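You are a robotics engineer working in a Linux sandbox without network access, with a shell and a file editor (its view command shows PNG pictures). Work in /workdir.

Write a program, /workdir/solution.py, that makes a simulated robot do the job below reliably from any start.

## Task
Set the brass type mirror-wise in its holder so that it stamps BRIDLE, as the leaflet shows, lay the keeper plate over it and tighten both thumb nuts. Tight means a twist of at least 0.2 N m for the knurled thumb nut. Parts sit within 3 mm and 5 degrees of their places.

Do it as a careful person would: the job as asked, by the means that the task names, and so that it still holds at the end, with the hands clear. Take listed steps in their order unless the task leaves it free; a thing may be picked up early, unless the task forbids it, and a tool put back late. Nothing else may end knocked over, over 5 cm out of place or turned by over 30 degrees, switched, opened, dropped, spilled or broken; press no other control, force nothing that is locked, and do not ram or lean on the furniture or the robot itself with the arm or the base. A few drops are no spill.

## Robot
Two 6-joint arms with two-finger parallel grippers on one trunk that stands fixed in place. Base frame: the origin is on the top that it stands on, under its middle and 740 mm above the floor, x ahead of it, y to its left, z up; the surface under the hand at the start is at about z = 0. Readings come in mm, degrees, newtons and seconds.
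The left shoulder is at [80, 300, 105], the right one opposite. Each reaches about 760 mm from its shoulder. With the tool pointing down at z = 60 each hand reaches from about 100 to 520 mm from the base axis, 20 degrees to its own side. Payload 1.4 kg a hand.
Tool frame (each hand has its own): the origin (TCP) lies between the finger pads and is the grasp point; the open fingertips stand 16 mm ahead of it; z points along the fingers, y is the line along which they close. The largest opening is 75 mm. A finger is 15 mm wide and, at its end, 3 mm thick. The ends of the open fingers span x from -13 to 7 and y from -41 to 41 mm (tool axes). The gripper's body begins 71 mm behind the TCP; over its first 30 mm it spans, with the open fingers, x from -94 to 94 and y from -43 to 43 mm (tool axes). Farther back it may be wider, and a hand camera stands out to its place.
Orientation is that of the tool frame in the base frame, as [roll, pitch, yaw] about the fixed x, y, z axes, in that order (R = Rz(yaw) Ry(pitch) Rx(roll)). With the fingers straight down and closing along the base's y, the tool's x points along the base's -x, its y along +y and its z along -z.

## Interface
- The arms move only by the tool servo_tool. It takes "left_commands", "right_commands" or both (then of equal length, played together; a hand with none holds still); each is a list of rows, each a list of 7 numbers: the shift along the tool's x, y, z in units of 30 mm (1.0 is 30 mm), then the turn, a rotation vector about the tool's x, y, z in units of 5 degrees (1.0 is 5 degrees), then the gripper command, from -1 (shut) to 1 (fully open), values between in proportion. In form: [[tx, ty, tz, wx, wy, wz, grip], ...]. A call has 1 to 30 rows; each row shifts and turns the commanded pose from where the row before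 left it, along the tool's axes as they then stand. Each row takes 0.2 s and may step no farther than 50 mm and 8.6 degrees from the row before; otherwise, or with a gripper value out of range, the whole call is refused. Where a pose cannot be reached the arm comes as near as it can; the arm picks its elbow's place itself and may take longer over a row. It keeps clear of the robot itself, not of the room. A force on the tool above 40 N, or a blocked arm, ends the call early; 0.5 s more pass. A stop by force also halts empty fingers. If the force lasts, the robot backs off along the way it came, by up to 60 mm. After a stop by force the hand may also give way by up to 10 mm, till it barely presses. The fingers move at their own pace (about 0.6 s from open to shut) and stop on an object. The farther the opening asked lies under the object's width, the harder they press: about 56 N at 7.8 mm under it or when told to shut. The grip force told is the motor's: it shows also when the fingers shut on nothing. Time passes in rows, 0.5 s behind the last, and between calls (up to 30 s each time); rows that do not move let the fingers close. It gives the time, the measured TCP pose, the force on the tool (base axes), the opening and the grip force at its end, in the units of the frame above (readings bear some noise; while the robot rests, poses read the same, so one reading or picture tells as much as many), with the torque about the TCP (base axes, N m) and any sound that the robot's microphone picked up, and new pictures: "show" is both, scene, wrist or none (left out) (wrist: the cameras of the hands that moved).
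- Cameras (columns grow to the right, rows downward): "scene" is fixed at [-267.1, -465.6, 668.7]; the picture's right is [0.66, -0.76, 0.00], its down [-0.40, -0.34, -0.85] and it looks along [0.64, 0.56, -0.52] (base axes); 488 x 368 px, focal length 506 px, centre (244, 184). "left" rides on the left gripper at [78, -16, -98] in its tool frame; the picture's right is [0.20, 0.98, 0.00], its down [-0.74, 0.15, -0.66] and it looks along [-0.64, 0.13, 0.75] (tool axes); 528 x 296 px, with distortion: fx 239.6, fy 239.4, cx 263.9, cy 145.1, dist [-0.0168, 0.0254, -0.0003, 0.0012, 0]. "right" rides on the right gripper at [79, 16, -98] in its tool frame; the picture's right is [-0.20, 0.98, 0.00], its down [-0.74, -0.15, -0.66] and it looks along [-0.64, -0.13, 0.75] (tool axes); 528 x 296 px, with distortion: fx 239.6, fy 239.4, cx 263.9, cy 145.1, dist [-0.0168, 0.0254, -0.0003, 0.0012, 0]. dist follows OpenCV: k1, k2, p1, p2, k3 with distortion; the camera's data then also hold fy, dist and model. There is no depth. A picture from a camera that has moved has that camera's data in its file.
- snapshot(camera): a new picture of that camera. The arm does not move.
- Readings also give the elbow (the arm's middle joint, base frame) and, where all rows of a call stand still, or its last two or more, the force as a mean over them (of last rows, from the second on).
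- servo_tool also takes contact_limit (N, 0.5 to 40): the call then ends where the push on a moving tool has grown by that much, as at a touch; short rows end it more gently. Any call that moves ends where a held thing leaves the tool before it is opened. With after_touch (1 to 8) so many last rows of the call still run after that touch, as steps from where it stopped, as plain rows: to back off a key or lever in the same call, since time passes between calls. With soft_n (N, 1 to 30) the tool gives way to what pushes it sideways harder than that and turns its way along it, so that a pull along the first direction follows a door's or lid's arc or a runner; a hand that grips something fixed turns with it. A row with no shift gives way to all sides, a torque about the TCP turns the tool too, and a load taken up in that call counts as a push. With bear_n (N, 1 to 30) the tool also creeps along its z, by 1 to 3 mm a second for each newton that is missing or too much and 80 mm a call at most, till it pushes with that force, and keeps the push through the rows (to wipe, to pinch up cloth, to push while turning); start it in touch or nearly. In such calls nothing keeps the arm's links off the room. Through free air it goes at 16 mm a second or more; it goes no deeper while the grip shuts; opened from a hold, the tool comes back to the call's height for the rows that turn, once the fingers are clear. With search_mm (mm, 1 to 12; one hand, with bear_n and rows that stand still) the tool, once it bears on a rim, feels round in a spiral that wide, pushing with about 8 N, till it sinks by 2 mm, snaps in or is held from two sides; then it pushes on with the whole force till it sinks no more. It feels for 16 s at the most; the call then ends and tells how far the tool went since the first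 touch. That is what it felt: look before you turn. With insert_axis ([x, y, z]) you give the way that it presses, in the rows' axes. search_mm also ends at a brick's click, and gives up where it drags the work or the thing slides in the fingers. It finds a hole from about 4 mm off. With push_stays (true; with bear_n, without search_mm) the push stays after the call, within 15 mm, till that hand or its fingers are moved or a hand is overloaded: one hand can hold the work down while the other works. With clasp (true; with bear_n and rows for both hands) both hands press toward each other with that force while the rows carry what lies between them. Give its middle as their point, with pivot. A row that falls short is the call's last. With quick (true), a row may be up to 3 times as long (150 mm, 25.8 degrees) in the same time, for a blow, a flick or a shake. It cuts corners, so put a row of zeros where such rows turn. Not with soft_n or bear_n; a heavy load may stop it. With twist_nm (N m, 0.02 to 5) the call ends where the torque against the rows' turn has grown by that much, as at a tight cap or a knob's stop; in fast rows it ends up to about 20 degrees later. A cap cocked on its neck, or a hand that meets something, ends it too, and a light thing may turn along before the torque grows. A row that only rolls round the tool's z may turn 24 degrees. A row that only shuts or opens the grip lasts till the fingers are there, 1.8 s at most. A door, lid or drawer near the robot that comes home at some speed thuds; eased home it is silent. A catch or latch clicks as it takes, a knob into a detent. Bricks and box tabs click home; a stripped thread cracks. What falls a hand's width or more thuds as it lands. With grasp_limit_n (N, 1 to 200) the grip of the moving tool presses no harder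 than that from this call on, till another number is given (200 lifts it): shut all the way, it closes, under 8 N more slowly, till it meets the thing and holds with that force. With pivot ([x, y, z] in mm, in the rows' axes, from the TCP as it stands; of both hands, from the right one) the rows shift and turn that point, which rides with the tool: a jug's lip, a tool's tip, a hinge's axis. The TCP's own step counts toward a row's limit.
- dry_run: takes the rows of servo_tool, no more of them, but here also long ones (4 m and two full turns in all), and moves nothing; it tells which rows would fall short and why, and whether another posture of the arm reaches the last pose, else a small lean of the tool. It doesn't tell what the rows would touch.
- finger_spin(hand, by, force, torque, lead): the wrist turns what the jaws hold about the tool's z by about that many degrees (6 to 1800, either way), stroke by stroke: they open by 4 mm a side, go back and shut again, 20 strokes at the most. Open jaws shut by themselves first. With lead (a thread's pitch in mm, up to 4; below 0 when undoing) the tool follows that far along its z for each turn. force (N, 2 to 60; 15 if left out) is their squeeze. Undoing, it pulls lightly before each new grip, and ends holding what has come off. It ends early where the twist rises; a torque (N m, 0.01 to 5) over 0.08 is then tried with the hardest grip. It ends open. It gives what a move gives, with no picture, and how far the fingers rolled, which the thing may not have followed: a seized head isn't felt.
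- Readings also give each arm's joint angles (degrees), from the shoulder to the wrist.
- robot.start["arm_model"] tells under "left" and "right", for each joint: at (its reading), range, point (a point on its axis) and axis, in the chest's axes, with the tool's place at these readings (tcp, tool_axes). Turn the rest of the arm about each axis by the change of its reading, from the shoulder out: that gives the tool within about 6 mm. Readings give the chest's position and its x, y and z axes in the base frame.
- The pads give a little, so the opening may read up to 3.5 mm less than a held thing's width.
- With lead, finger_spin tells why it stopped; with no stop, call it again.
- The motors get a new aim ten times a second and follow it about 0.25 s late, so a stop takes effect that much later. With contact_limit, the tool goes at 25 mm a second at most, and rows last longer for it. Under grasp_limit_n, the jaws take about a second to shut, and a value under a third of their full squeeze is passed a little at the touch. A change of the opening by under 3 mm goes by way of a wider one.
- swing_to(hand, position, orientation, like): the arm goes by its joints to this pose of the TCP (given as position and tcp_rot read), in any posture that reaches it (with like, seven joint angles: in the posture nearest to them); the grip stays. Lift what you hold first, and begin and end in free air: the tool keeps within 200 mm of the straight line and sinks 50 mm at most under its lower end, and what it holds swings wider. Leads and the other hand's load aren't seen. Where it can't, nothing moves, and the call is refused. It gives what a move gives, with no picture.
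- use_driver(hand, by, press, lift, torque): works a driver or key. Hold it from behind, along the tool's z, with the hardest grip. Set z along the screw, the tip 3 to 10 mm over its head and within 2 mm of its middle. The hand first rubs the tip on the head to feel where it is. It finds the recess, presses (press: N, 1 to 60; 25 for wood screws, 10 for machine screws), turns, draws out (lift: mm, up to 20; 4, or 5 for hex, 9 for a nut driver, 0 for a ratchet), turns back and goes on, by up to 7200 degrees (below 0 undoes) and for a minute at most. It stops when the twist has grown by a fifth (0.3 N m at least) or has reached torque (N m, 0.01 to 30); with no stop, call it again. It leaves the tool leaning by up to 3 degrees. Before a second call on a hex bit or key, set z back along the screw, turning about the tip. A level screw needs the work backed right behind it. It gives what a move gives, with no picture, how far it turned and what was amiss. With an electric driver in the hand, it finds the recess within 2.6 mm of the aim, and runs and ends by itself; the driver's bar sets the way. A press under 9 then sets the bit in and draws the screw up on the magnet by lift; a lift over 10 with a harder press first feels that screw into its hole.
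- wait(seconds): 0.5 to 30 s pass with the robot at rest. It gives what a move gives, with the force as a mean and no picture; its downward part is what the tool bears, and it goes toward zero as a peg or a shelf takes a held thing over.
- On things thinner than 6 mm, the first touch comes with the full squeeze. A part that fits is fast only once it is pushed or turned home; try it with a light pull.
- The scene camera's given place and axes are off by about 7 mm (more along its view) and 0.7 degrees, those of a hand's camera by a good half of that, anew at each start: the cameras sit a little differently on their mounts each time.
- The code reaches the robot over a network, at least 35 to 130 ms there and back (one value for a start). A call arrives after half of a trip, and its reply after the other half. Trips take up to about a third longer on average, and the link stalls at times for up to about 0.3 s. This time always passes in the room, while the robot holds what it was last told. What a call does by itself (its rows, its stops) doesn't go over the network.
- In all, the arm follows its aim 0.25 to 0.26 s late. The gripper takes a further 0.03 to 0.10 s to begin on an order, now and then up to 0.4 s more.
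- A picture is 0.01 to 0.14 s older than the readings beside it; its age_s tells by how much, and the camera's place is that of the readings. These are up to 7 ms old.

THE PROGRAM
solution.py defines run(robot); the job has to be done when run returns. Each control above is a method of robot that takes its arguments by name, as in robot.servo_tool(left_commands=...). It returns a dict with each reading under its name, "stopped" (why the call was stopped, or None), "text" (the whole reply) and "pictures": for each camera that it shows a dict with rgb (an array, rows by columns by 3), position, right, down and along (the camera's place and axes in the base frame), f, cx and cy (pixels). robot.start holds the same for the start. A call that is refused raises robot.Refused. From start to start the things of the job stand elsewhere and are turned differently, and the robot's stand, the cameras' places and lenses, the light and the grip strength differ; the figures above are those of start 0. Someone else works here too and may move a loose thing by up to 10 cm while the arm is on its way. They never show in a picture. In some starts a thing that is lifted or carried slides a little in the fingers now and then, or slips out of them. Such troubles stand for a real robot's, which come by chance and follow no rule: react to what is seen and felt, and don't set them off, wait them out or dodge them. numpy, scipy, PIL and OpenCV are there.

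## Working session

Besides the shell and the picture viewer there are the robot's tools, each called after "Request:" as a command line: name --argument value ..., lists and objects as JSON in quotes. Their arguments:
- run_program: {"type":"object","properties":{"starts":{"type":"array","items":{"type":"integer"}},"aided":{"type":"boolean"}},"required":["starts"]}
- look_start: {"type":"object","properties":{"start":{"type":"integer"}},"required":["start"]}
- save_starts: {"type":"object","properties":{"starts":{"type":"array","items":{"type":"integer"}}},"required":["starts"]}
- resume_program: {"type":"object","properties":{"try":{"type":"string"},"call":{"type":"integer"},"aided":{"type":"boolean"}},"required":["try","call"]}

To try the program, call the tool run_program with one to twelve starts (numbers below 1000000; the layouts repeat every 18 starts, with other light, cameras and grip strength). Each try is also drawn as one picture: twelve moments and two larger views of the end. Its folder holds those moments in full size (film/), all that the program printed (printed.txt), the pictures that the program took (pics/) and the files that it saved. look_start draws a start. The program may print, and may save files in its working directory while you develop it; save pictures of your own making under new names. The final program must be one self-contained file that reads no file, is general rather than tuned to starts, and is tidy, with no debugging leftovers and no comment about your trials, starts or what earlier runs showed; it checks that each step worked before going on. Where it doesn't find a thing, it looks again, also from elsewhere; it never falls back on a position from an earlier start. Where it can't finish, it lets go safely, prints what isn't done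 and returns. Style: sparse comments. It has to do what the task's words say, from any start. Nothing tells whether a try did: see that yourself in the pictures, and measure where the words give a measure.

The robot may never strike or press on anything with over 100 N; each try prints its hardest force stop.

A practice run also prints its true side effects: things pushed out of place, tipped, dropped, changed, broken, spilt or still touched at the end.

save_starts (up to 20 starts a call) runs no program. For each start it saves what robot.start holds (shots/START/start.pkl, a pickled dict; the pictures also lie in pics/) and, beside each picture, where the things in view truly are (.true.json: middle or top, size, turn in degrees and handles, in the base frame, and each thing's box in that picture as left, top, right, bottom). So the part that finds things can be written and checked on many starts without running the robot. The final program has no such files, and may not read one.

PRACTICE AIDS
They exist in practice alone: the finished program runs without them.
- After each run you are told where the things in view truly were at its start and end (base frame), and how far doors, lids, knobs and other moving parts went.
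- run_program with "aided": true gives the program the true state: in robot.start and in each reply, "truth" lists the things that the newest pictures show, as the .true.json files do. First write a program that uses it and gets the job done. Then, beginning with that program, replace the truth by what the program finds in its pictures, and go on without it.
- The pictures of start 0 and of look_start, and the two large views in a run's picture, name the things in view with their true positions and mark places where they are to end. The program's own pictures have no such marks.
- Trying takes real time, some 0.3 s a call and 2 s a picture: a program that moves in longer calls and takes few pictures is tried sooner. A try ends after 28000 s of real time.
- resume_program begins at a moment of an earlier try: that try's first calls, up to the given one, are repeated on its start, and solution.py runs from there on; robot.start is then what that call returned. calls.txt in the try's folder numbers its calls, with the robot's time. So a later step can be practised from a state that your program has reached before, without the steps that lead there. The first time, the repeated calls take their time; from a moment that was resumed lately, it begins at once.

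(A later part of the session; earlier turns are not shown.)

```bash
cd /workdir; cat src/c_vision.py
```

```text
# ---------------------------------------------------------------- pictures

class Lens:
    def __init__(self, picture):
        self.size = np.array(picture['rgb'].shape[1::-1])
        self.f = np.array([picture['f'], picture.get('fy', picture['f'])])
        self.centre = np.array([picture['cx'], picture['cy']]) - .5
        self.dist = np.array(picture.get('dist', np.zeros(5)), float)

    def project(self, points):
        z = np.maximum(points[..., 2], 1)
        x, y = points[..., 0] / z, points[..., 1] / z
        r = np.minimum(x * x + y * y, 2)
        k1, k2, p1, p2, k3 = self.dist
        gain = 1 + r * (k1 + r * (k2 + r * k3))
        u = x * gain + 2 * p1 * x * y + p2 * (r + 2 * x * x)
        v = y * gain + 2 * p2 * x * y + p1 * (r + 2 * y * y)
        return np.clip(np.stack([u, v], -1) * self.f + self.centre, -5000, 5000)

    def ray(self, uv):
        K = np.array([[self.f[0], 0, self.centre[0]], [0, self.f[1], self.centre[1]], [0, 0, 1]])
        return np.r_[cv2.undistortPoints(np.array(uv, float).reshape(1, 1, 2), K, self.dist).ravel(), 1]

    def blank(self):
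        return np.zeros(self.size[::-1], np.uint8)

    def fill(self, mask, points):
        hull = cv2.convexHull(np.round(self.project(points)).astype(np.int32))
        return cv2.fillConvexPoly(mask, hull, 1)

    def silhouette(self, shape, M):
        mask = self.blank()
        for lo, hi in shape.boxes:
            points = carry(M, grid(*np.linspace(lo, hi, 2 + int(max(hi - lo) // 30)).T))
            points = points[points[:, 2] > .4 * norm(points, axis=1)]
            if len(points):
                self.fill(mask, points)
        return mask

    def hand_mask(self, mount, opening, margin):
        mask, to_camera = self.blank(), inv(mount)
        for side, sections in itertools.product((1, -1), (FINGER[:4], FINGER[3:])):
            self.fill(mask, carry(to_camera, finger_points(opening, side, sections)))
        self.fill(mask, carry(to_camera, grid((-94, 8), (-45, 45), (-69, -85))))
        self.fill(mask, carry(to_camera, grid((-94, -50), (-55, 55), (-62, -85))))
        return grown(mask, margin)

    def sees(self, points, mask, border=2):
        uv = self.project(points)
        inside = (points[..., 2] > 30) & (uv > border).all(-1) & (uv < self.size - 1 - border).all(-1)
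        i = np.clip(np.round(uv), 0, self.size - 1).astype(int)
        return inside & (mask[i[..., 1], i[..., 0]] == 0)


def grown(mask, pixels):
    return cv2.dilate(mask, cv2.getStructuringElement(cv2.MORPH_ELLIPSE, (2 * pixels + 1,) * 2))


def sample(image, uv):
    uv = uv.astype(np.float32)
    return cv2.remap(image, uv[..., 0], uv[..., 1], cv2.INTER_LINEAR, borderMode=cv2.BORDER_REPLICATE)


class View(Lens):
    """One picture, with its pixels sorted by colour against that of the board's wood."""

    def __init__(self, picture):
        super().__init__(picture)
        rgb = picture['rgb'].astype(np.float32)
        self.image = np.sqrt(rgb / 255 + .01)
        self.light = rgb[..., :2].mean(2)
        red, green, blue = np.moveaxis(cv2.GaussianBlur(rgb, (0, 0), .8) + 8, 2, 0)
        warmth, yellow = np.log(red / blue), np.log(green / blue)
        wood = (warmth > .3) & (warmth < 1) & (yellow > .6 * warmth)
        if wood.sum() < 2000:
            wood = green >= np.median(green)
        wood &= green >= np.percentile(green[wood], 50)
        warmth, yellow = warmth - np.median(warmth[wood]), yellow - np.median(yellow[wood])
        self.shade = green / np.median(green[wood])
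        self.grey = warmth < -.2
        self.brass = (yellow > .27) & (warmth > .3)
        self.wood = (np.abs(warmth - .03) < .2) & (yellow > -.12) & (self.shade > .45)
        self.mask = self.blank()
        self.tensors = {}

    def tensor(self, blur):
        if blur not in self.tensors:
            soft = cv2.GaussianBlur(self.image, (0, 0), .6)
            gx, gy = cv2.Sobel(soft, -1, 1, 0) / 8, cv2.Sobel(soft, -1, 0, 1) / 8
            t = np.dstack([(gx * gx).sum(2), (gx * gy).sum(2), (gy * gy).sum(2)])
            t /= (t[..., :1] + t[..., 2:] + .025 ** 2)
            self.tensors[blur] = cv2.GaussianBlur(t, (0, 0), blur)
        return self.tensors[blur]

    def edge_offsets(self, uv, normal, reach):
        """Distance along each normal to the likeliest edge, and how clear that edge is."""
        s = np.arange(-reach - 1, reach + 1.01, .25)
        tangent = normal[:, ::-1] * (1, -1)
        across = uv[:, None] + s[:, None] * normal[:, None]
        profile = sum(sample(self.image, across + k * tangent[:, None]) for k in (-1, 0, 1)) / 3
        slope, s = norm(profile[:, 6:] - profile[:, :-6], axis=2), s[4:-4]
        peak = (slope[:, 1:-1] >= slope[:, :-2]) & (slope[:, 1:-1] > slope[:, 2:])
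        score = peak * np.minimum(slope[:, 1:-1], .25) * np.exp(-.5 * (s / (.6 * reach)) ** 2)
        best, rows = score.argmax(1), np.arange(len(uv))
        a, b, c = (slope[rows, best + k] for k in range(3))
        fraction = np.clip(.5 * (a - c) / np.minimum(a - 2 * b + c, -1e-9), -1, 1)
        return s[best] + .25 * fraction, np.clip((b - .03) / .1, 0, 1) * (score.max(1) > 0)

    def face(self, M, xs=FACE_X, ys=FACE_Y):
        """A block's lettered face seen square on, and which of it is in sight."""
        x, y = np.meshgrid(xs, ys)
        points = carry(M, np.dstack([x, y, np.full_like(x, FACE_HEIGHT)]))
        return sample(self.light, self.project(points)), self.sees(points, self.mask)


class Fit:
    """Fits a shape's edges to a picture. M takes the shape to the camera; cov is M's prior, in the shape's frame."""

    def __init__(self, view, shape, M, cov, blockers=()):
        self.view, self.shape, self.prior, self.blockers = view, shape, M, blockers
        self.cov = cov + 1e-6 * np.eye(6)
        self.M, self.support, self.count = M, 0.0, 0

    def edges(self, M):
        """Visible samples: pixel, normal, and pixel motion for each freedom of the pose."""
        rows = self.shape.outline(inv(M)[:3, 3])
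        points = carry(M, rows[:, :3])
        keep = self.view.sees(points, self.view.mask)
        for shape, N in self.blockers:
            if keep.any():
                back = inv(N)
                keep[keep] = ~shape.hides(carry(back, points[keep]), back[:3, 3], .8)
        rows, points = rows[keep], points[keep]
        uv = self.view.project(points)
        tangent = self.view.project(points + .5 * rows[:, 3:] @ M[:3, :3].T) - uv
        length = norm(tangent, axis=1)
        normal = tangent[:, ::-1] * (-1, 1) / (length[:, None] + 1e-9)
        slope = np.zeros((len(uv), 2, 3))
        slope[:, 0, 0] = slope[:, 1, 1] = 1
        slope[:, :, 2] = -points[:, :2] / points[:, 2:]
        slope = slope * (self.view.f[0] / points[:, 2])[:, None, None] @ M[:3, :3]
        motion = np.concatenate([slope, np.radians(np.cross(rows[:, None, :3], slope))], 2)
        keep = length * points[:, 2] / self.view.f[0] > .12
        return uv[keep], normal[keep], motion[keep]

    def search(self, M, cov, seed):
        """Cross-entropy search for the pose whose edges best match the picture's."""
        rng = np.random.default_rng(seed)
        for _ in range(7):
            uv, normal, motion = self.edges(M)
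            if len(uv) < 12:
                break
            some = rng.permutation(len(uv))[:160]
            uv, normal, motion = uv[some], normal[some], motion[some]
            draws = rng.standard_normal((1200, 6)) @ np.linalg.cholesky(cov + 1e-6 * np.eye(6)).T
            moved = np.einsum('nij,hj->hni', motion, draws)
            spread = (moved * normal).sum(2).std()
            if spread < 1.0:
                break
            t = sample(self.view.tensor(3.0 if spread > 7 else 1.6 if spread > 3 else .8), uv + moved)
            nx, ny = normal.T
            score = ((t[..., 0] - t[..., 2]) * (nx * nx - ny * ny) + 4 * t[..., 1] * nx * ny).mean(1)
            best = draws[np.argsort(-score)[:14]]
            mean = np.average(best, 0, 1 / np.arange(1, 15))
            M, cov = M @ twist(mean), .7 * np.cov((best - mean).T) + .06 * cov
        return M

    def refine(self, M, reaches=(4, 3, 2, 2, 1.5, 1.5)):
        stiffness = np.linalg.inv(self.cov)
        self.support = self.count = 0
        for reach in reaches:
            uv, normal, motion = self.edges(M)
            if len(uv) < 12:
                self.support = self.count = 0
                return self
            offset, clear = self.view.edge_offsets(uv, normal, reach)
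            J, away, step = np.einsum('ni,nij->nj', normal, motion), twist_of(inv(self.prior) @ M), np.zeros(6)
            for _ in range(3):
                weight = clear / (1 + ((offset - J @ step) / (reach / 3)) ** 2)
                step = np.linalg.solve(J.T @ (J * weight[:, None]) + stiffness,
                                       J.T @ (weight * offset) - stiffness @ away)
            M, miss = M @ twist(step), offset - J @ step
            self.M, self.count = M, len(uv)
            self.support = np.mean(np.minimum(1, 2 * clear) * np.exp(-(miss / .9) ** 2))
            Q, self.A = np.linalg.qr(J * np.sqrt(weight)[:, None])
            self.b = Q.T @ (np.sqrt(weight) * miss)
        away = twist_of(inv(self.prior) @ M)
        self.surprise = away @ stiffness @ away
        return self

    def best(self, tries=2):
        """Refines from the prior and, unless that fits well, from searches round it; keeps the best outcome."""
        outcomes = []
        for seed in range(tries + 1):
            start = self.search(self.prior, self.cov, seed) if seed else self.prior
            if (seed == 0 or start is not self.prior) and self.refine(start).count:
                outcomes.append((self.support - .003 * min(self.surprise, 30), dict(vars(self))))
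                if self.support > .85:
                    break
        if outcomes:
            vars(self).update(max(outcomes, key=lambda outcome: outcome[0])[1])
        return self


def read_letter(view, M):
    """Match of each letter with a block's face, upright and upside down; empty if too little of it is in sight."""
    face, seen = view.face(M)
    if seen.mean() < .55 or inv(M)[2, 3] - FACE_HEIGHT < .5 * norm(M[:3, 3]):
        return {}
    face = face[seen] - face[seen].mean()
    scores = {}
    for name, template in TEMPLATES.items():
        for spin, t in ((0, template), (180, template[::-1, ::-1])):
            t = t[seen] - t[seen].mean()
            scores[name, spin] = face @ t / (norm(face) * norm(t) + 1e-6)
    return scores


def find_letter(view, M, span=20, yaws=range(0, 360, 10)):
    """Searches the plane round an upright block's pose for lettered faces: (score, letter, pose), best first."""
    half = round(span / FACE_PITCH)
    xs, ys = np.arange(-13 - half, 14 + half) * FACE_PITCH, np.arange(-14 - half, 15 + half) * FACE_PITCH
    best = {}
    for yaw in yaws:
        N = M @ pose(R=rot('z', yaw))
        face, seen = view.face(N, xs, ys)
        shape = TEMPLATES['B'].shape
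        whole = cv2.matchTemplate(seen.astype(np.float32), np.ones(shape, np.float32), cv2.TM_CCORR) > .93 * np.prod(shape)
        for name, template in TEMPLATES.items():
            match = cv2.matchTemplate(face, template, cv2.TM_CCOEFF_NORMED) * whole
            _, score, _, (i, j) = cv2.minMaxLoc(match)
            if score > best.get(name, (0,))[0]:
                best[name] = score, name, N @ pose(((i - half) * FACE_PITCH, (j - half) * FACE_PITCH, 0))
    return sorted(best.values(), key=lambda found: -found[0])


def find_slab(view, camera, mask, height, inside, outside, yaws, cell=2.5):
    """Searches a level plane for grey patches inside and none outside, each (x0, x1, y0, y1): (score, pose)."""
    xs, ys = np.arange(60, 720, cell), np.arange(-420, 640, cell)
    x, y = np.meshgrid(xs, ys)
    points = carry(inv(camera), np.dstack([x, y, np.full_like(x, height)]))
    seen = view.sees(points, mask) & (points[..., 2] < 520)
    vote = (2 * sample(view.grey.astype(np.float32), view.project(points)) - 1) * seen
    half = int(np.abs(outside).max() * 1.1 / cell)
    offsets = np.dstack(np.meshgrid(*[np.arange(-half, half + 1) * cell] * 2))
    best = 0.0, None
    for yaw in yaws:
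        u, v = np.moveaxis(offsets @ rot('z', yaw)[:2, :2], 2, 0)
        kernel = np.zeros(u.shape, np.float32)
        for sign, patches in ((1, inside), (-1, outside)):
            for x0, x1, y0, y1 in patches:
                patch = (u >= x0) & (u <= x1) & (v >= y0) & (v <= y1)
                kernel += sign * patch / (2 * patch.sum() * len(patches))
        _, score, _, (i, j) = cv2.minMaxLoc(cv2.filter2D(vote.astype(np.float32), -1, kernel, borderType=cv2.BORDER_CONSTANT))
        if score > best[0]:
            best = score, flat(xs[i], ys[j], height, yaw)
    return best


def blobs(mask, least):
    n, labels, stats, centres = cv2.connectedComponentsWithStats(mask.astype(np.uint8))
    found = [(labels == i, stats[i, cv2.CC_STAT_AREA], centres[i]) for i in range(1, n)
             if stats[i, cv2.CC_STAT_AREA] >= least]
    return sorted(found, key=lambda blob: -blob[1])
```

```bash
cd /workdir; cat src/d_world.py
```

```text
# ---------------------------------------------------------------- what is known of the table

FIT_FLOOR = np.diag(np.array([.25, .25, .35, .4, .4, .4]) ** 2)
WORK_AREA = (90, 620), (-380, 620)
SLABS = {
    'plate': (PLATE, BOARD + PLATE_REST, 7, [(-110, -68, -19, 19), (68, 110, -19, 19)],
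              [(-110, 110, 32, 44), (-110, 110, -44, -32), (124, 136, -20, 20), (-136, -124, -20, 20), (-50, 50, -5, 5)]),
    'holder': (HOLDER, BOARD, 15, [(-112, -65, -24, 24), (-60, 60, -24, 24), (65, 112, -24, 24)],
               [(-110, 110, 42, 54), (-110, 110, -54, -42), (130, 142, -24, 24), (-142, -130, -24, 24)]),
}


def resting(shift, angle):
    return np.array([shift, shift, .3, .2, .2, angle])


class Thing:
    """While an arm holds it, its pose is in that arm's tool frame."""

    def __init__(self, name, shape, where, slot):
        self.name, self.shape, self.pose, self.slot = name, shape, where, slot
        self.hand, self.seen, self.misses = None, -1, 0
        self.title = f'the {name} block' if name in LETTERS else f'the {name}'
        self.small = norm(shape.hi - shape.lo) < 100

    def where(self):
        return self.hand.tool @ self.pose if self.hand else self.pose

    def centre(self):
        return carry(self.where(), self.shape.centre)


class World:
    def __init__(self):
        self.arms, self.things, self.hints, self.glimpses = [], [], [], {}
        self.cov = np.zeros((0, 0))
        self.pictures = 0

    def extend(self, doubt):
        n = len(self.cov)
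        self.cov = np.pad(self.cov, (0, len(doubt)))
        slot = np.arange(n, n + len(doubt))
        self.cov[slot, slot] = doubt ** 2
        return slot

    def add(self, name, shape, where, doubt):
        self.things.append(Thing(name, shape, where, self.extend(doubt)))
        return self.things[-1]

    def all(self, name):
        return [thing for thing in self.things if thing.name == name]

    def get(self, name):
        return next(iter(self.all(name)), None)

    def sure(self, name):
        return [thing for thing in self.all(name) if not thing.misses]

    def forget(self, thing):
        self.things.remove(thing)
        if thing.slot[-1] == len(self.cov) - 1:
            self.cov = self.cov[:-6, :-6]

    def hint(self, kind, spot):
        if all(norm(spot - other) > 25 for _, other in self.hints):
            self.hints.append((kind, spot))

    def adopt(self, thing):
        """A newly found thing takes the place of the hints at it and of its former self."""
        self.hints = [hint for hint in self.hints if thing.shape.distance(carry(inv(thing.pose), [hint[1]]))[0] > 18]
        alike = self.all(thing.name)
        if len(alike) > (2 if thing.name == 'nut' else 1):
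            self.forget(max(alike[:-1], key=lambda other: (other.misses, -other.seen)))

    def loosen(self, thing, doubt):
        self.cov[thing.slot, thing.slot] += np.asarray(doubt) ** 2

    def relocate(self, thing, where, doubt, hand=None):
        self.cov[thing.slot, :] = self.cov[:, thing.slot] = 0
        thing.pose, thing.hand, thing.misses = where, hand, 0
        self.loosen(thing, doubt)

    def travelled(self, arm, angle):
        """The local play of an arm is forgotten as its joints move."""
        kept, slot = np.exp(-angle / 25), arm.slot[PLAY]
        change = np.zeros(len(arm.slot))
        change[PLAY] = (kept - 1) * arm.model.errors[PLAY]
        arm.model = arm.model.changed(change)
        self.cov[slot, :] *= kept
        self.cov[:, slot] *= kept
        self.cov[slot, slot] += (1 - kept ** 2) * ARM_DOUBT[PLAY] ** 2

    def expect(self, arm, thing, slopes):
        """A thing's pose in the camera and its slopes over the state; without a thing, the hand's own."""
        H = np.zeros((6, len(self.cov)))
        if thing is None or thing.hand:
            M = inv(arm.model.mount) @ (thing.pose if thing else np.eye(4))
            H[:, arm.slot[MOUNT]] = -adjoint(inv(M))
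        else:
            M = inv(arm.camera) @ thing.pose
            H[:, arm.slot] = -adjoint(inv(M)) @ slopes
        if thing:
            H[:, thing.slot] = np.kron(np.eye(2), thing.pose[:3, :3].T)
        return M, H

    def absorb(self, arm, thing, fit, slopes, floor=FIT_FLOOR):
        noise, total = 2 * np.eye(6) + fit.A @ floor @ fit.A.T, np.zeros(len(self.cov))
        for _ in range(2):
            M, H = self.expect(arm, thing, slopes)
            H = fit.A @ H
            gain = np.linalg.solve(H @ self.cov @ H.T + noise, H @ self.cov).T
            step = gain @ (fit.b - fit.A @ twist_of(inv(fit.M) @ M) + H @ total) - total
            total += step
            for each in self.arms:
                each.model = each.model.changed(step[each.slot])
            for each in self.things:
                d = step[each.slot]
                each.pose = pose(each.pose[:3, 3] + d[:3], turn(d[3:]) @ each.pose[:3, :3])
        self.cov -= gain @ H @ self.cov
        self.cov = (self.cov + self.cov.T) / 2


class Sighting:
    """One picture taken in: known things are followed, and what they leave unexplained is searched."""

    def __init__(self, world, arm, picture):
        self.world, self.arm, self.view = world, arm, View(picture)
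        self.slopes = arm.model.camera_slopes(arm.q)
        world.pictures += 1
        if arm.finger_fits < 3 and arm.opening > 35 and not arm.held:
            self.fit_fingers()
        self.view.mask = self.view.hand_mask(arm.model.mount, arm.opening, 3 if arm.finger_fits else 20)
        for thing in sorted(world.things, key=self.rank):
            if thing.hand in (None, arm):
                self.follow(thing)
        for name in SLABS:
            if not world.sure(name):
                self.find_slab(name)
        if world.get('holder') and not world.sure('leaflet'):
            self.find_leaflet()
        self.searched = bool(world.get('holder') and world.get('leaflet'))
        if self.searched:
            world.hints = [hint for hint in world.hints if not arm.in_sight(arm.camera, hint[1][None], self.view.mask, 360)]
            self.find_blocks()
            self.find_nuts()
        arm.sightings += any(thing.seen == world.pictures for thing in world.things)

    def rank(self, thing):
        return not thing.hand, thing.name != 'holder', thing.name == 'leaflet', norm(thing.centre() - self.arm.camera[:3, 3])

    def relative(self, thing):
        return self.world.expect(self.arm, thing, self.slopes)[0]

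    def blockers(self, thing):
        return [(other.shape, self.relative(other)) for other in self.world.things
                if other is not thing and other.name != 'leaflet' and other.hand in (None, self.arm)
                and not other.misses and self.may_hide(other, thing, self.arm.camera[:3, 3])]

    def fit(self, thing, slack=(0,) * 6):
        M, H = self.world.expect(self.arm, thing, self.slopes)
        cov = H @ self.world.cov @ H.T + (H[:, thing.slot] * np.square(slack)) @ H[:, thing.slot].T + FIT_FLOOR
        return Fit(self.view, thing.shape, M, cov, self.blockers(thing)).best()

    @staticmethod
    def may_hide(near, far, eye):
        a, b = near.centre() - eye, far.centre() - eye
        size_a, size_b = (norm(thing.shape.hi - thing.shape.lo) / 2 for thing in (near, far))
        return norm(a) - size_a < norm(b) + size_b and norm(a / norm(a) - b / norm(b)) < size_a / norm(a) + size_b / norm(b)

    def accept(self, thing, fit):
        self.world.absorb(self.arm, thing, fit, self.slopes)
        thing.seen, thing.misses = self.world.pictures, 0

    def fit_fingers(self):
        M, H = self.world.expect(self.arm, None, self.slopes)
        cov, view = H @ self.world.cov @ H.T, self.view
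        plain, view.image = view.image, np.log(view.image) / 2
        fit = Fit(view, finger_shape(self.arm.opening), M, cov).best(3)
        view.image, view.tensors = plain, {}
        if fit.support > .6:
            self.world.absorb(self.arm, None, fit, self.slopes, FIT_FLOOR / 2)
            self.arm.finger_fits += 1

    def exposure(self, thing):
        """The share of a thing that should be in sight."""
        points = carry(self.relative(thing), thing.shape.points)
        seen = self.view.sees(points, self.view.mask) & (norm(points, axis=1) < (380 if thing.small else 480))
        for shape, N in self.blockers(thing):
            seen &= ~shape.hides(carry(inv(N), points), inv(N)[:3, 3], 0)
        return seen.mean()

    def credible(self, thing, fit, new=False):
        if fit.count < 25 or fit.support < (.62 if new else .55 if thing.small else .45):
            return False
        if thing.name == 'nut' and not thing.hand:
            return self.nut_colours(fit.M)
        if thing.name in LETTERS and not thing.hand:
            scores = read_letter(self.view, fit.M)
            if not scores:
                return not new
            rival = max(score for (letter, _), score in scores.items() if letter != thing.name)
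            return scores[thing.name, 0] > (max(.78, rival + .08) if new else max(.5, rival - .05))
        return True

    def follow(self, thing):
        exposure = self.exposure(thing)
        if exposure < (.45 if thing.small else .12):
            return
        fit = self.fit(thing)
        if not self.credible(thing, fit) or fit.support < .7 and thing.small:
            slack = (5, 2, 5, 3, 12, 3) if thing.hand else resting(6, 10 if thing.small else 2)
            wider = self.fit(thing, slack)
            if wider.support > max(fit.support + .1, .6) and self.credible(thing, wider):
                self.world.loosen(thing, slack)
                fit = wider
        if self.credible(thing, fit):
            self.accept(thing, fit)
        elif exposure > (.75 if thing.small else .4) and (not thing.small or norm(fit.prior[:3, 3]) < 300):
            thing.misses += 1
            if thing.misses > 1 and thing.small and not thing.hand:
                self.world.forget(thing)

    def try_new(self, name, shape, where, doubt):
        """Adds a thing if the picture bears it out."""
        thing = self.world.add(name, shape, where, doubt)
        fit = self.fit(thing)
        if self.credible(thing, fit, True):
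            self.accept(thing, fit)
            self.world.adopt(thing)
            return thing
        self.world.forget(thing)

    def covered(self, things, margin):
        mask = self.view.mask.copy()
        for thing in things:
            if thing.hand in (None, self.arm):
                mask |= self.view.silhouette(thing.shape, self.relative(thing))
        return grown(mask, margin) > 0

    def find_slab(self, name):
        shape, foot, height, inside, outside = SLABS[name]
        known = self.covered([thing for thing in self.world.things if not thing.misses], 2)
        score, where = find_slab(self.view, self.arm.camera, known, foot + height, inside, outside, range(-180, 0, 4))
        if score > .72 and self.try_new(name, shape, raised(where, -height), resting(12, 4)):
            return
        if score > self.world.glimpses.get(name, (.45,))[0]:
            self.world.glimpses[name] = score, where

    def find_leaflet(self):
        for end in (1, -1):
            def mirrored(patches):
                return [(*sorted((end * x0, end * x1)), y0, y1) for x0, x1, y0, y1 in patches]
            score, corner = find_slab(self.view, self.arm.camera, self.view.mask, BOARD + 2,
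                                      mirrored([(-30, -4, 3, 14), (-130, -60, 3, 14), (-110, -50, 70, 100)]),
                                      mirrored([(-110, 0, -18, -4), (8, 34, -4, 10)]), range(-130, -49, 4))
            if score > .8:
                where = raised(corner, -1) @ pose((-210 * end, 0, 0), rot('x', LEAFLET_LEAN))
                if self.try_new('leaflet', LEAFLET, where, np.array([8, 8, .5, .3, .5, 3])):
                    return

    def spots(self, mask, height):
        """Blobs of a mask: each with its spot on a level plane and its size in square millimetres."""
        camera = self.arm.camera
        for blob, area, centre in blobs(mask, 30):
            ray = self.view.ray(centre)
            way = camera[:3, :3] @ ray
            depth = (height - camera[2, 3]) / min(way[2], -1e-3)
            spot = camera[:3, 3] + depth * way
            if depth * norm(ray) < 430 and all(lo < v < hi for v, (lo, hi) in zip(spot, WORK_AREA)):
                yield blob, spot, area * (depth / self.view.f[0]) ** 2 / norm(ray)

    def find_blocks(self):
        known = self.covered([thing for thing in self.world.things if not thing.misses and thing.name != 'holder'], 3)
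        brass = cv2.morphologyEx((self.view.brass & ~known).astype(np.uint8), cv2.MORPH_CLOSE, np.ones((5, 5)))
        for _, spot, size in self.spots(brass, BOARD + 15):
            if size > 150 and not self.find_upright(spot):
                self.world.hint('block', spot)

    def find_upright(self, spot):
        camera = self.arm.camera
        for score, letter, M in find_letter(self.view, inv(camera) @ flat(*spot[:2], BOARD, 0))[:2]:
            former = self.world.get(letter)
            if score > .65 and not (former and (former.hand or former.seen == self.world.pictures)):
                if self.try_new(letter, BLOCKS[letter], camera @ M, resting(2, 5)):
                    return True
        return False

    def nut_colours(self, M):
        uv = self.view.project(carry(M, ring(0, 11.5, 8.5, 16)[:, :3]))[None]
        return np.mean((sample(self.view.shade, uv) < .5) & (sample(self.view.grey.astype(np.uint8), uv) > 0)) > .7

    def find_nuts(self):
        known = self.covered([thing for thing in self.world.things if not thing.misses], 4)
        dark = (self.view.grey & (self.view.shade < .45) & ~known).astype(np.uint8)
        for blob, spot, size in self.spots(cv2.morphologyEx(dark, cv2.MORPH_OPEN, np.ones((3, 3))), BOARD + 7):
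            if 120 < size < 1000 and len(self.world.sure('nut')) < 2:
                around = grown(blob.astype(np.uint8), 8) > grown(blob.astype(np.uint8), 4)
                found = self.try_new('nut', NUT, flat(*spot[:2], BOARD, 0), resting(4, .1))
                if not found and self.view.wood[around].mean() > .5:
                    self.world.hint('nut', spot)
```

```bash
cd /workdir; cat src/e_arm.py
```

```text
# ---------------------------------------------------------------- arms

TRAVEL_HEIGHT, SIDE_WALL, UNSEEN_BEYOND = 62.0, 690.0, 460.0
UNKNOWN = Shape([line((0, 0, 0), (0, 0, 9))], [box(20, 20, 0, 44)])
RANDOM = np.random.default_rng(1)


class Arm:
    def __init__(self, robot, world, side):
        self.robot, self.world, self.side, self.name = robot, world, side, 'left' if side > 0 else 'right'
        self.slot, self.grip, self.held = world.extend(ARM_DOUBT), 1.0, None
        self.finger_fits = self.sightings = self.width = 0
        world.arms.append(self)
        picture = robot.start['pictures'][self.name]
        u, _, v = np.linalg.svd(np.array([picture['right'], picture['down'], picture['along']]).T)
        reading = self.reading_in(robot.start)
        self.lens, self.q = Lens(picture), inverse(reading, side)
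        self.model = Calibration(side, inv(reading) @ pose(picture['position'], u @ v), np.zeros(len(ARM_DOUBT)))
        self.read(robot.start)

    def reading_in(self, reply):
        roll, pitch, yaw = reply[self.name + '_tcp_rot']
        return pose(reply[self.name + '_position'], rot('z', yaw) @ rot('y', pitch) @ rot('x', roll))

    def read(self, reply):
        self.reading = self.reading_in(reply)
        self.opening, self.force = reply[self.name + '_gripper_width'], np.array(reply[self.name + '_contact_force'])
        self.moment = np.array(reply[self.name + '_moment'])
        q = inverse(self.reading, self.side)
        if q is not None:
            self.world.travelled(self, np.abs(q - self.q).max())
            self.q = q

    @property
    def tool(self):
        return self.model.tool(self.q)

    @property
    def camera(self):
        return self.model.camera(self.q)

    # ---- room to move

    def outline(self, T, opening, load):
        points = hand_points(round(opening))
        return carry(T, points if load is None else np.r_[points, load])

    @property
    def load(self):
        return carry(self.held.pose, self.held.shape.points) if self.held else None

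    def lowest(self, T):
        return self.outline(T, self.opening, self.load)[:, 2].min()

    def clearance(self, q, opening, load=None, skip=()):
        """Least distance, up to 20, of the fingers and their load from everything known; the arm's bulk counts wider."""
        fine, balls = self.outline(self.model.tool(q), opening, load), self.balls(q)
        points, radii = np.r_[fine, balls[:, :3]], np.r_[np.zeros(len(fine)), balls[:, 3] + 5]
        other = next(arm for arm in self.world.arms if arm is not self)
        far = np.r_[other.balls(other.q), [(*other.tool[:3, 3], 60)]]
        gaps = [20, (balls[:, 2] - balls[:, 3]).min() - BOARD - 5, (SIDE_WALL - np.abs(points[:, 1]) - radii).min(),
                (norm(balls[:, None, :3] - far[:, :3], axis=2) - balls[:, 3:] - far[:, 3]).min() - 30,
                (POLE.distance(points[::-1][:len(balls) + 40]) - radii[::-1][:len(balls) + 40]).min() - 10]
        if not self.world.get('leaflet'):
            gaps.append((UNSEEN_BEYOND + .45 * points[:, 2] - points[:, 0] - radii).min())
        low = points[:, 2] - radii < 85
        obstacles = [(thing.shape, thing.pose) for thing in self.world.things if not thing.hand and thing not in skip]
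        obstacles += [(UNKNOWN, flat(*spot[:2], 0, 0)) for _, spot in self.world.hints]
        for shape, where in obstacles:
            near = low & (norm(points - where[:3, 3], axis=1) - radii < norm(shape.hi) + 20) | (shape is LEAFLET)
            if near.any():
                gaps.append((shape.distance(carry(inv(where), points[near])) - radii[near]).min() - 6 * (shape is LEAFLET))
        return min(gaps)

    def balls(self, q):
        balls = arm_balls(q + self.model.offsets(q), self.side)
        return np.c_[carry(self.model.base, balls[:, :3]), balls[:, 3]]

    def above(self, T, load):
        return raised(T, max(0, TRAVEL_HEIGHT + 2 - self.outline(T, 20, load)[:, 2].min()))

    def can_work(self, T, opening, load, skip, room=2.5, margin=5.0):
        """Whether the hand can come straight down to T."""
        top = self.above(T, load)
        for height in (0, top[2, 3] - T[2, 3], 18):
            q = self.model.joints(raised(T, height), margin)
            if q is None or self.clearance(q, opening, load, skip) < room:
                return False
        return True

    def route(self, goal):
        """Joint steps to the goal, bowed upward or aside as far as it takes to pass over everything."""
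        floor = min(TRAVEL_HEIGHT - 6, self.lowest(self.tool) - 1, self.lowest(self.model.tool(goal)) - 1)
        room = min(6, *(self.clearance(q, self.opening, self.load) - 1 for q in (self.q, goal)))
        bows = [(0, -lift, fold, 0, 0, 0) for lift, fold in ((0, 0), (3, 0), (6, 0), (10, 4), (18, 14), (28, 26))]
        for bow in bows + list(RANDOM.normal((0, -15, 10, 0, 0, 0), (15, 12, 15, 15, 15, 5), (25, 6))):
            s = np.linspace(0, 1, 3 + int(np.abs(goal - self.q).max() / 5))[1:, None]
            path = self.q + s * (goal - self.q) + np.sin(np.pi * s) * bow
            if all(in_range(q, 1) and self.lowest(self.model.tool(q)) > floor for q in path[:-1]):
                if all(self.clearance(q, self.opening, self.load) > room for q in path[:-1]):
                    return path
        return None

    # ---- moving

    def play(self, poses, rest=0, **options):
        """Leads the hand through poses, as the readings have them, from where it is. Tells why it was stopped."""
        steps = [twist_of(inv(a) @ b) for a, b in zip([self.reading, *poses], poses)] + [np.zeros(6)] * rest
        rows = [[*map(float, step / (30, 30, 30, 5, 5, 5)), float(self.grip)] for step in steps]
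        for first in range(0, len(rows), 30):
            last = first + 30 >= len(rows)
            wanted = {name: value for name, value in options.items() if last or name != 'show'}
            self.reply = self.robot.servo_tool(**{self.name + '_commands': rows[first:first + 30]}, **wanted)
            for arm in self.world.arms:
                arm.read(self.reply)
            if self.reply['stopped']:
                return self.reply['stopped']
        return None

    def poses_along(self, path, stride=36.0, swing=7.0):
        """Poses at even steps along a path of joints."""
        path = np.r_[[self.q], path]
        poses = [forward(q, self.side) for q in path]
        steps = np.array([twist_of(inv(a) @ b) for a, b in zip(poses, poses[1:])])
        length = np.r_[0, np.cumsum(np.maximum(norm(steps[:, :3], axis=1) / stride, norm(steps[:, 3:], axis=1) / swing) + 1e-6)]
        marks = np.linspace(0, length[-1], 1 + int(np.ceil(length[-1])))[1:]
        return [forward(q, self.side) for q in np.array([np.interp(marks, length, joint) for joint in path.T]).T]

    def travel(self, goal):
        self.rise()
        for _ in range(3):
            path = self.route(goal)
            if path is None:
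                raise Setback(f'the {self.name} arm has no free way')
            if self.play(self.poses_along(path), 1):
                raise Setback(f'the {self.name} arm was stopped: {self.reply["stopped"]}')
            if np.abs(self.q - goal).max() < 5:
                return

    def line(self, T, stride):
        """Read poses that lead the true tool straight to T."""
        q = self.model.joints(T, 0.5)
        if q is None:
            raise Setback(f'the {self.name} arm cannot reach')
        d = twist_of(inv(self.reading) @ forward(q, self.side))
        n = int(np.ceil(max(norm(d[:3]) / stride, norm(d[3:]) / 5, 1e-3)))
        return [self.reading @ twist(d * (i + 1) / n) for i in range(n)]

    def move(self, T, stride=20.0, **options):
        return self.play(self.line(T, stride), **options)

    def error(self, T):
        """What the true tool lacks to T, in the base's axes."""
        return np.r_[T[:3, 3] - self.tool[:3, 3], turn_of(T @ inv(self.tool))]

    def settle(self, T, shift, angle, tries=5):
        """The joints stick, so the hand is nudged until it is near enough."""
        for _ in range(tries):
            error = self.error(T)
            if norm(error[:2]) < shift and abs(error[2]) < 1.5 * shift and norm(error[3:]) < angle:
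                return True
            self.move(T)
        return False

    def lower(self, T, limit=22):
        """Comes down to T, and tells whether nothing was in the way."""
        for _ in range(3):
            before = self.tool[2, 3]
            if not self.move(T, 5, contact_limit=limit):
                return True
            if self.held and self.dropped():
                break
            if before - self.tool[2, 3] < 2:
                break
        return self.error(T)[2] > -3

    def dropped(self):
        return self.opening < 8

    def rise(self):
        for _ in range(4):
            missing = TRAVEL_HEIGHT - self.lowest(self.tool)
            if missing < 4:
                return
            for lift in (missing + 2, missing / 2):
                if self.model.joints(raised(self.tool, lift), 1) is not None:
                    self.move(raised(self.tool, lift))
                    break
            else:
                self.play(self.poses_along([self.q - (0, min(missing / 6 + 1, 8), 0, 0, 0, 0)], 15))

    def set_opening(self, opening, rest=3, **options):
        """Without rest, the fingers get there during the next move."""
        self.grip, self.opening = np.clip(opening / 37.5 - 1, -1, 1), opening
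        return self.play([], rest, **options)

    def parked(self):
        return np.abs(self.q - Q_PARK).max() < 8

    def park(self):
        if not self.parked():
            self.travel(Q_PARK)

    # ---- looking

    def look(self):
        self.play([], 1, show='wrist')
        return Sighting(self.world, self, self.reply['pictures'][self.name])

    def in_sight(self, camera, points, mask, reach, facing=UP):
        away = camera[:3, 3] - points
        distance = norm(away, axis=1)
        return self.lens.sees(carry(inv(camera), points), mask, 18) & (distance < reach) & (away @ facing > .58 * distance)

    def viewpoint(self, points, reach, facing=UP):
        """Joints from which the camera sees the most of these points, with the number seen."""
        mask, found = self.lens.hand_mask(self.model.mount, self.opening, 16), []
        for target in points[RANDOM.integers(len(points), size=700)]:
            azimuth = np.degrees(np.arctan2(*(target - arm_base(self.side))[1::-1]))
            lean, roll, spin, across, up, far = RANDOM.uniform((-15, -35, -110, -.6, -.45, .55), (40, 35, 110, .6, .1, .95))
            R = rot('z', azimuth) @ rot('y', -lean) @ rot('x', roll) @ rot('z', spin) @ DOWN
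            ray = np.array([across, up, 1])
            T = pose(target - R @ carry(self.model.mount, ray / norm(ray) * far * reach), R)
            q = self.model.joints(T, 5)
            if q is not None and self.lowest(T) > TRAVEL_HEIGHT + (0 if self.sightings > 2 else 25):
                seen = self.in_sight(T @ self.model.mount, points, mask, reach, facing).sum()
                found.append((seen * (1 - np.abs(q - self.q).max() / 900), seen, q))
        for _, seen, q in sorted(found, key=lambda entry: -entry[0])[:60]:
            if seen and self.clearance(q, self.opening, self.load) > 10:
                return seen, q
        return 0, None
```

```bash
cd /workdir; cat src/f_job.py src/g_steps.py; cat dev/wrap.py dev/build.py dev/x2.py
```

```text
# ---------------------------------------------------------------- finding things

class Scout:
    def __init__(self, robot):
        self.world = World()
        self.arms = [Arm(robot, self.world, side) for side in (1, -1)]
        self.cells = grid(np.arange(120, 590, 25), np.arange(-340, 600, 25), (BOARD + 15,))
        self.unseen, self.bare = np.ones(len(self.cells), bool), np.zeros(len(self.cells), bool)
        for arm in self.arms:
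            Sighting(self.world, arm, robot.start['pictures'][arm.name])

    def use(self, arm):
        for other in self.arms:
            if other is not arm:
                other.park()
        return arm

    def look(self, arm):
        sighting = arm.look()
        view = sighting.view
        if sighting.searched:
            seen = arm.in_sight(arm.camera, self.cells, grown(view.mask, 12), 350)
            patch = self.cells[:, None] + np.r_[ring(0, -15, 28, 8)[:, :3], [(0, 0, -15)]]
            wood = sample(view.wood.astype(np.uint8), view.project(carry(inv(arm.camera), patch)))
            self.unseen &= ~seen
            self.bare |= seen & wood.all(1)
        return sighting

    def look_at(self, points, reach, facing=UP, arms=None):
        """Takes a picture of as many of the points as one arm can see."""
        options = [(*arm.viewpoint(points, reach, facing), arm) for arm in arms or self.arms]
        seen, q, arm = max(options, key=lambda option: option[0] * (1 if option[2].parked() else 1.3))
        if not seen:
            return None
        self.use(arm).travel(q)
        return self.look(arm)

    def find_slab(self, name, guess):
        for attempt in range(10):
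            if self.world.sure(name):
                return self.world.get(name)
            where = shifted(guess, RANDOM.normal(0, (8 * attempt, 15 * attempt, 0)))
            if attempt % 2:
                _, where = self.world.glimpses.pop(name, (0, where))
            self.world.glimpses.pop(name, None)
            self.look_at(carry(where, grid(np.linspace(-140, 140, 9), (-50, 0, 50), (0,))), 380)
        raise Setback(f'the {name} was not found')

    def find_leaflet(self):
        for attempt in range(8):
            if self.world.sure('leaflet'):
                return
            end = self.world.get('holder').pose @ flat(210 if attempt % 2 else -210, 0, 0, 0)
            self.look_at(carry(end, grid(np.linspace(-120, 120, 7), (100, 140, 200), (0,))), 430)
        raise Setback('the leaflet was not found')

    def search(self, what, found):
        """Looks at the hints and at what is unseen of the table, and then over all of it again."""
        visited = []
        for _ in range(30):
            if found():
                return
            self.unseen &= LEAFLET.distance(carry(inv(self.world.get('leaflet').pose), self.cells)) > 15
            hints = [spot for _, spot in self.world.hints if sum(norm(spot - other) < 30 for other in visited) < 2]
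            if hints and self.unseen.mean() < .2:
                visited.append(hints[0])
                self.look_at(hints[0] + grid((-18, 18), (-18, 18), (-12, 18)), 260)
            elif self.unseen.sum() < 5 or not self.look_at(self.cells[self.unseen], 340):
                self.unseen[:], visited = True, []
        raise Setback(f'{what} was not found')

    def survey(self):
        for arm in self.arms:
            arm.set_opening(0)
        self.find_slab('holder', flat(420, 110, BOARD, -90))
        self.find_leaflet()
        self.search('the board', lambda: self.unseen.mean() < .2)


# ---------------------------------------------------------------- handling things

LEANS = (0, 10, -10, 20, -20, 30, -30, 40, -40)
SLOTS = dict(zip(WORD, (51.3, 31.1, 10.9, -9.3, -29.5, -50.6)))


class Grasp:
    """The tool's pose on a part: fingers round its upright axis, leaning about the line along which they close."""

    def __init__(self, yaw, lean, width, depth, cost=0):
        R = rot('z', yaw) @ rot('y', lean) @ DOWN
        T = pose(-R @ (0, 0, 10), R)
        self.pose = raised(T, depth - carry(T, hand_points(20))[:, 2].min())
        self.width, self.cost = width, abs(lean) + cost


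def grasps_of(thing):
    if thing.name == 'plate':
        grasps = [Grasp(yaw, lean, 46, 0.0) for yaw in (0, 180) for lean in LEANS[:5]]
    elif thing.name == 'nut':
        grasps = [Grasp(yaw, lean, 26, 2.5) for yaw in range(0, 360, 30) for lean in LEANS]
    else:
        grasps = [Grasp(yaw, lean, 22, 14.5) for yaw in (0, 180) for lean in LEANS]
        grasps += [Grasp(yaw, lean, 20, 12.5, 5) for yaw in (90, 270) for lean in LEANS]
    return sorted(grasps, key=lambda grasp: grasp.cost)


class Handler(Scout):
    def can_take(self, arm, thing, where, grasp, **limits):
        return arm.can_work(where @ grasp.pose, grasp.width + 18, None, [thing], **limits)

    def can_set(self, arm, thing, where, grip, width, final, **limits):
        """Whether the hand, holding the thing by grip, can set it down there and let go."""
        T, load = where @ grip, carry(inv(grip), thing.shape.points)
        if not final:
            return arm.can_work(T, width + 14, load, [thing], room=limits.pop('room', 8), **limits)
        top = arm.above(T, load)
        joints = [arm.model.joints(each, limits.get('margin', 5)) for each in (T, top)]
        return all(q is not None for q in joints) and all(
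            arm.clearance(joints[0], opening, None, [thing] + [self.world.get('holder')] * (thing.name == 'plate'))
            > limits.get('room', 1) for opening in (width, width + 8))

    def final_grasps(self, thing, places):
        return [(arm, grasp) for grasp in grasps_of(thing) for arm in self.arms
                if any(self.can_set(arm, thing, place, grasp.pose, grasp.width, True) for place in places)]

    def waypoints(self, thing, source, finals, places):
        """Spots on the bare board from which the thing can be taken to its place, the handiest first."""
        spots = self.cells[self.bare]
        for other in self.world.things:
            if other is not thing:
                spots = spots[other.shape.distance(carry(inv(other.where()), spots)) > 45]
        for _, hint in self.world.hints:
            spots = spots[norm(spots - hint, axis=1) > 60]
        reaches = np.array([norm(spots - arm_base(arm.side), axis=1) for arm in {source, finals[0][0]}])
        effort = np.abs(reaches - 330).max(0) + .25 * norm(spots - thing.centre(), axis=1)
        for spot in spots[np.argsort(effort)][:12]:
            for yaw in range(0, 360, 30) if thing.name != 'nut' else (0,):
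                where = flat(*spot[:2], BOARD, yaw)
                cost = next((grasp.cost for arm, grasp in finals[:24]
                             if self.can_take(arm, thing, where, grasp, room=6, margin=12)), None)
                if cost is not None:
                    yield cost, where

    def best_waypoint(self, thing, arm, grip, width, finals, places):
        options = []
        for cost, where in self.waypoints(thing, arm, finals, places):
            for yaw in range(0, 360, 30) if thing.name == 'nut' else (0,):
                if self.can_set(arm, thing, where @ flat(0, 0, 0, yaw), grip, width, False, margin=8):
                    options.append((cost, where @ flat(0, 0, 0, yaw)))
                    break
            if options and (options[-1][0] <= finals[0][1].cost or len(options) > 8):
                break
        return min(options, key=lambda option: option[0])[1] if options else None

    def choose_grasp(self, thing, places):
        finals = self.final_grasps(thing, places)
        if not finals:
            raise Setback(f'no hand can reach the place of {thing.title}')
        for arm, grasp in finals:
            if self.can_take(arm, thing, thing.pose, grasp):
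                return arm, grasp
        options = [(arm, grasp) for grasp in grasps_of(thing) for arm in self.arms]
        for room in (5, 2.5, 1):
            for arm, grasp in options:
                if self.can_take(arm, thing, thing.pose, grasp, room=room):
                    if self.best_waypoint(thing, arm, grasp.pose, grasp.width, finals, places) is not None:
                        return arm, grasp
        raise Setback(f'no hand can take {thing.title}')

    def hover(self, arm, T):
        q = arm.model.joints(arm.above(T, arm.load), 1)
        if q is None:
            raise Setback(f'the {arm.name} arm cannot reach')
        self.use(arm).travel(q)
        self.look(arm)

    def pick(self, thing, arm, grasp):
        """Takes a thing up; tells whether it was still as the grasp was planned."""
        self.use(arm).rise()
        arm.set_opening(grasp.width + 18, 0)
        self.hover(arm, thing.pose @ grasp.pose)
        if thing.seen != self.world.pictures or not self.can_take(arm, thing, thing.pose, grasp, room=.5, margin=2):
            thing.misses += thing.seen != self.world.pictures
            return False
        T = thing.pose @ grasp.pose
        arm.settle(arm.above(T, None), 2.5, 2)
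        if not arm.lower(raised(T, 5)):
            raise Setback(f'something was in the way of {thing.title}')
        arm.settle(T, 1.2, 1.5)
        in_hand = inv(arm.tool) @ thing.pose
        arm.set_opening(0, 4)
        if abs(arm.opening - grasp.width + 1.5) > 3.5:
            self.world.loosen(thing, resting(8, 15))
            arm.set_opening(grasp.width + 18)
            raise Setback(f'{thing.title} was not caught')
        self.world.relocate(thing, self.squared(in_hand, grasp), (1.5, .4, 1.5, .8, 2, .8), arm)
        arm.held, arm.width = thing, grasp.width
        arm.rise()
        return True

    @staticmethod
    def squared(in_hand, grasp):
        """The jaws centre a thing and turn it square to them."""
        planned = inv(grasp.pose)
        slip = turn_of(in_hand @ grasp.pose)[1]
        return pose((in_hand[0, 3], planned[1, 3], in_hand[2, 3]), rot('y', slip) @ planned[:3, :3])

    def release(self, arm, where, doubt, gap=14):
        thing, arm.held = arm.held, None
        self.world.relocate(thing, where, doubt)
        arm.set_opening(arm.width + gap)
        arm.rise()

    def set_aside(self, arm, where):
        thing = arm.held
        self.hover(arm, where @ inv(thing.pose))
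        if not self.can_set(arm, thing, where, inv(thing.pose), arm.width, False, room=3, margin=1):
            return
        T = where @ inv(thing.pose)
        arm.lower(raised(T, 6))
        arm.settle(raised(T, 4), 3, 1.2)
        arm.lower(raised(arm.tool, -arm.lowest(arm.tool) + BOARD - 2), 14)
        now = thing.where()
        self.release(arm, flat(*now[:2, 3], BOARD, heading(now)), resting(2, 3))

    def fetch(self, locate, places):
        """Gets a thing into a hand that can set it at one of the places, by way of the board if need be."""
        for _ in range(8):
            thing = locate()
            if not thing.hand and not self.pick(thing, *self.choose_grasp(thing, places())):
                continue
            arm = thing.hand
            for place in places():
                if self.can_set(arm, thing, place, inv(thing.pose), arm.width, True, room=-.5, margin=2):
                    return arm, place
            where = self.best_waypoint(thing, arm, inv(thing.pose), arm.width, self.final_grasps(thing, places()), places())
            if where is None:
                raise Setback(f'there is no room to set {thing.title} down')
            self.set_aside(arm, where)
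        raise Setback(f'{thing.title} could not be brought to its place')
# ---------------------------------------------------------------- the job

class Job(Handler):
    def on_holder(self, x, z, yaw=0):
        return self.world.get('holder').pose @ flat(x, 0, z, yaw)

    def block(self, letter):
        self.search(f'the {letter} block', lambda: self.world.sure(letter))
        return self.world.get(letter)

    def block_places(self, letter):
        return [self.on_holder(SLOTS[letter], POCKET_FLOOR, yaw) for yaw in ((0, 180) if letter == 'I' else (0,))]


def run(robot):
    Job(robot).survey()
# ---- development wrapper
import pickle, time, sys, os, traceback
np.set_printoptions(precision=2, suppress=True, linewidth=200)
def tname(t):
    n = t['name']
    return n.split()[2].upper() if 'letter' in n else 'nut' if 'nut' in n else 'plate' if 'plate' in n else 'holder' if 'holder' in n else 'leaflet' if 'leaflet' in n else None
class Recorder:
    def __init__(s, robot):
        s.robot, s.start, s.Refused, s.n, s.truth = robot, robot.start, robot.Refused, 0, {}
        s.f = open('log.pkl', 'wb'); s.keep('start', {}, robot.start); s.t0 = time.time(); s.inside = 0
    def keep(s, name, kw, r):
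        pickle.dump((name, kw, dict(r)), s.f); s.f.flush()
        if r.get('pictures'): s.fresh = r.get('truth') or []
    def __getattr__(s, name):
        def call(**kw):
            t = time.time(); r = getattr(s.robot, name)(**kw); s.inside += time.time() - t; s.n += 1; s.keep(name, kw, r)
            if r.get('stopped'): print(f'   [{s.n}] stopped:', r['stopped'])
            return r
        return call
def truth_errors(world, truth, arm):
    out = []
    for th in world.things:
        if th.misses: out.append(th.name + '!' * th.misses)
        if th.seen != world.pictures: continue
        c = [t for t in truth if tname(t) == th.name]; W = th.where()
        if th.name == 'leaflet' or not c: out.append(f'{th.name}@{W[0,3]:.0f},{W[1,3]:.0f},{heading(W):.0f}'); continue
        P = carry(W, th.shape.centre)
        t = min(c, key=lambda t: norm(np.array(t['centre'][:2]) - P[:2])); d = P - t['centre']
        a = 0 if th.name == 'nut' else wrap(heading(W) - t['yaw'])
        if th.name in 'IH' or not th.small: a = wrap(2 * a) / 2
        out.append(f"{th.name}{'*' if th.hand else ''} {d[0]:.1f},{d[1]:.1f},{d[2]:.1f},{a:.0f}")
    return ' | '.join(out) + (f' hints {[(k, s[:2].round().tolist()) for k, s in world.hints]}' if world.hints else '')
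REC = None
_init = Sighting.__init__
def _logged(self, world, arm, picture):
    pickle.dump((REC.n, dump_world(world), arm.name, picture, REC.fresh), REC.g); REC.g.flush()
    t = time.time(); _init(self, world, arm, picture)
    print(f'  [{REC.n}] pic {world.pictures} {arm.name[0]} {time.time() - t:.1f}s', truth_errors(world, REC.fresh, arm))
Sighting.__init__ = _logged
SHAPES = dict(BLOCKS, holder=HOLDER, plate=PLATE, nut=NUT, leaflet=LEAFLET, block=PLAIN_BLOCK)
def dump_world(w):
    plain = lambda o, drop: {k: v for k, v in vars(o).items() if k not in drop}
    return pickle.dumps(dict(world=plain(w, ('arms', 'things')),
        arms=[dict(plain(a, ('robot', 'world', 'lens', 'model', 'held', 'reply')), lens=vars(a.lens), model=(a.side, a.model.drawn_mount, a.model.errors)) for a in w.arms],
        things=[dict(plain(t, ('shape', 'hand')), hand=t.hand and w.arms.index(t.hand)) for t in w.things]))
def load_world(data, robot=None):
    d = pickle.loads(data); w = World(); vars(w).update(d['world'])
    for a in d['arms']:
        arm = Arm.__new__(Arm); vars(arm).update(a, robot=robot, world=w, held=None); arm.lens = Lens.__new__(Lens); vars(arm.lens).update(a['lens']); arm.model = Calibration(*a['model']); w.arms.append(arm)
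    for t in d['things']:
        th = Thing(t['name'], SHAPES[t['name']], t['pose'], t['slot']); vars(th).update(t); th.hand = None if t['hand'] is None else w.arms[t['hand']]
        if th.hand: th.hand.held = th
        w.things.append(th)
    return w
def checkpoint(job, label=''):
    state = {k: v for k, v in vars(job).items() if k not in ('world', 'arms', 'left', 'right')}
    pickle.dump((dump_world(job.world), state), open(f'cp{REC.n}.pkl', 'wb')); print(f'== checkpoint {REC.n} {label}')
def restore(path, robot):
    data, state = pickle.load(open(path, 'rb')); job = Job.__new__(Job); vars(job).update(state)
    job.world = load_world(data, robot); job.arms = job.world.arms
    for a in job.arms: a.read(robot.start)
    return job
def begin(robot):
    global REC
    REC = Recorder(robot); REC.g = open('sight.pkl', 'wb'); REC.fresh = robot.start.get('truth') or []
    return REC
def finish():
    print(f'calls {REC.n} real {time.time() - REC.t0:.0f}s of which robot {REC.inside:.0f}s')

VERBOSE = True
_move = Arm.move
def _lmove(self, T, stride=20.0, **o):
    e0 = self.error(T); r = _move(self, T, stride, **o)
    if VERBOSE: print(f'    [{REC.n}] move', e0, '->', self.error(T), 'F', self.force, o or '')
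    return r
Arm.move = _lmove
def traced(cls, name, show=lambda *a, **k: ''):
    f = getattr(cls, name)
    def g(self, *a, **k):
        print(f'[{REC.n}] {name}', show(*a, **k)); t = time.time() - REC.inside; r = f(self, *a, **k); t = time.time() - REC.inside - t
        if t > 3: print(f'   ({name} computed {t:.0f}s)')
        return r
    setattr(cls, name, g)
traced(Handler, 'pick', lambda t, a, g: f'{t.name} {a.name} at {t.pose[:2,3]} grasp {turn_of(g.pose @ pose(R=DOWN)).round()} cost {g.cost}')
traced(Handler, 'set_aside', lambda a, w: f'{w[:2,3]} {heading(w):.0f}')
traced(Handler, 'choose_grasp')
import sys, glob
def text(extra=()):
    parts = [open(f).read().rstrip('\n') for f in sorted(glob.glob('/workdir/src/[a-z]_*.py'))] + [open(f).read() for f in extra]
    return '\n\n\n'.join(parts).rstrip('\n') + '\n'
if __name__ == '__main__':
    open('/workdir/solution.py', 'w').write(text(sys.argv[1:]))
def run(robot):
    robot = begin(robot)
    job = restore('/workdir/runs/008_start0/cp30.pkl', robot); arm = job.arms[0]
    rng = np.random.default_rng(0)
    def rel(ds, rest=0, **o):
        T0 = arm.reading; arm.play([pose(T0[:3, 3] + d[:3], turn(d[3:]) @ T0[:3, :3]) for d in np.array(ds, float)], rest, **o)
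    def off(T0): return np.r_[arm.reading[:3, 3] - T0[:3, 3], turn_of(arm.reading @ inv(T0))]
    T0 = arm.reading.copy()
    for i in range(3): arm.play([], 3); print('rest', off(T0))
    q0 = arm.q.copy()
    def jd(amps):
        T = forward(arm.q, 1); arm.play([arm.reading @ inv(T) @ forward(arm.q + a * np.array([1, 1, -1, 1.5, 2, 2]), 1) for a in amps])
    for name, f in (('plain', lambda: None), ('dither', lambda: jd([.8, -.7, .6, -.5, .4, -.3, .2, -.1, 0])), ('slow dither', lambda: jd([.6, .6, -.5, -.5, .4, .4, -.3, -.3, .2, .2, -.1, -.1, 0])), ('oneside', lambda: jd([-1, -1, -.7, -.4, -.2, -.1, 0]))):
        out = []
        for i in range(6):
            d = rng.normal(0, 1, 6) * (10, 10, 0, 2, 2, 2) + (0, 0, 10, 0, 0, 0); rel([d, d, d * 0]); f(); out.append(np.r_[off(T0), arm.q - q0])
        print(name); print(np.array(out)); print('std', np.std(out, 0))
    for step in (.3, 1):
        for ax in (0, 1):
            out = []
            for i in range(10): rel([np.eye(6)[ax] * step * (1 if step < 1 else -1)]); out.append(off(T0)[:3])
            print('steps', step, ax); print(np.array(out).T)
    finish()
```

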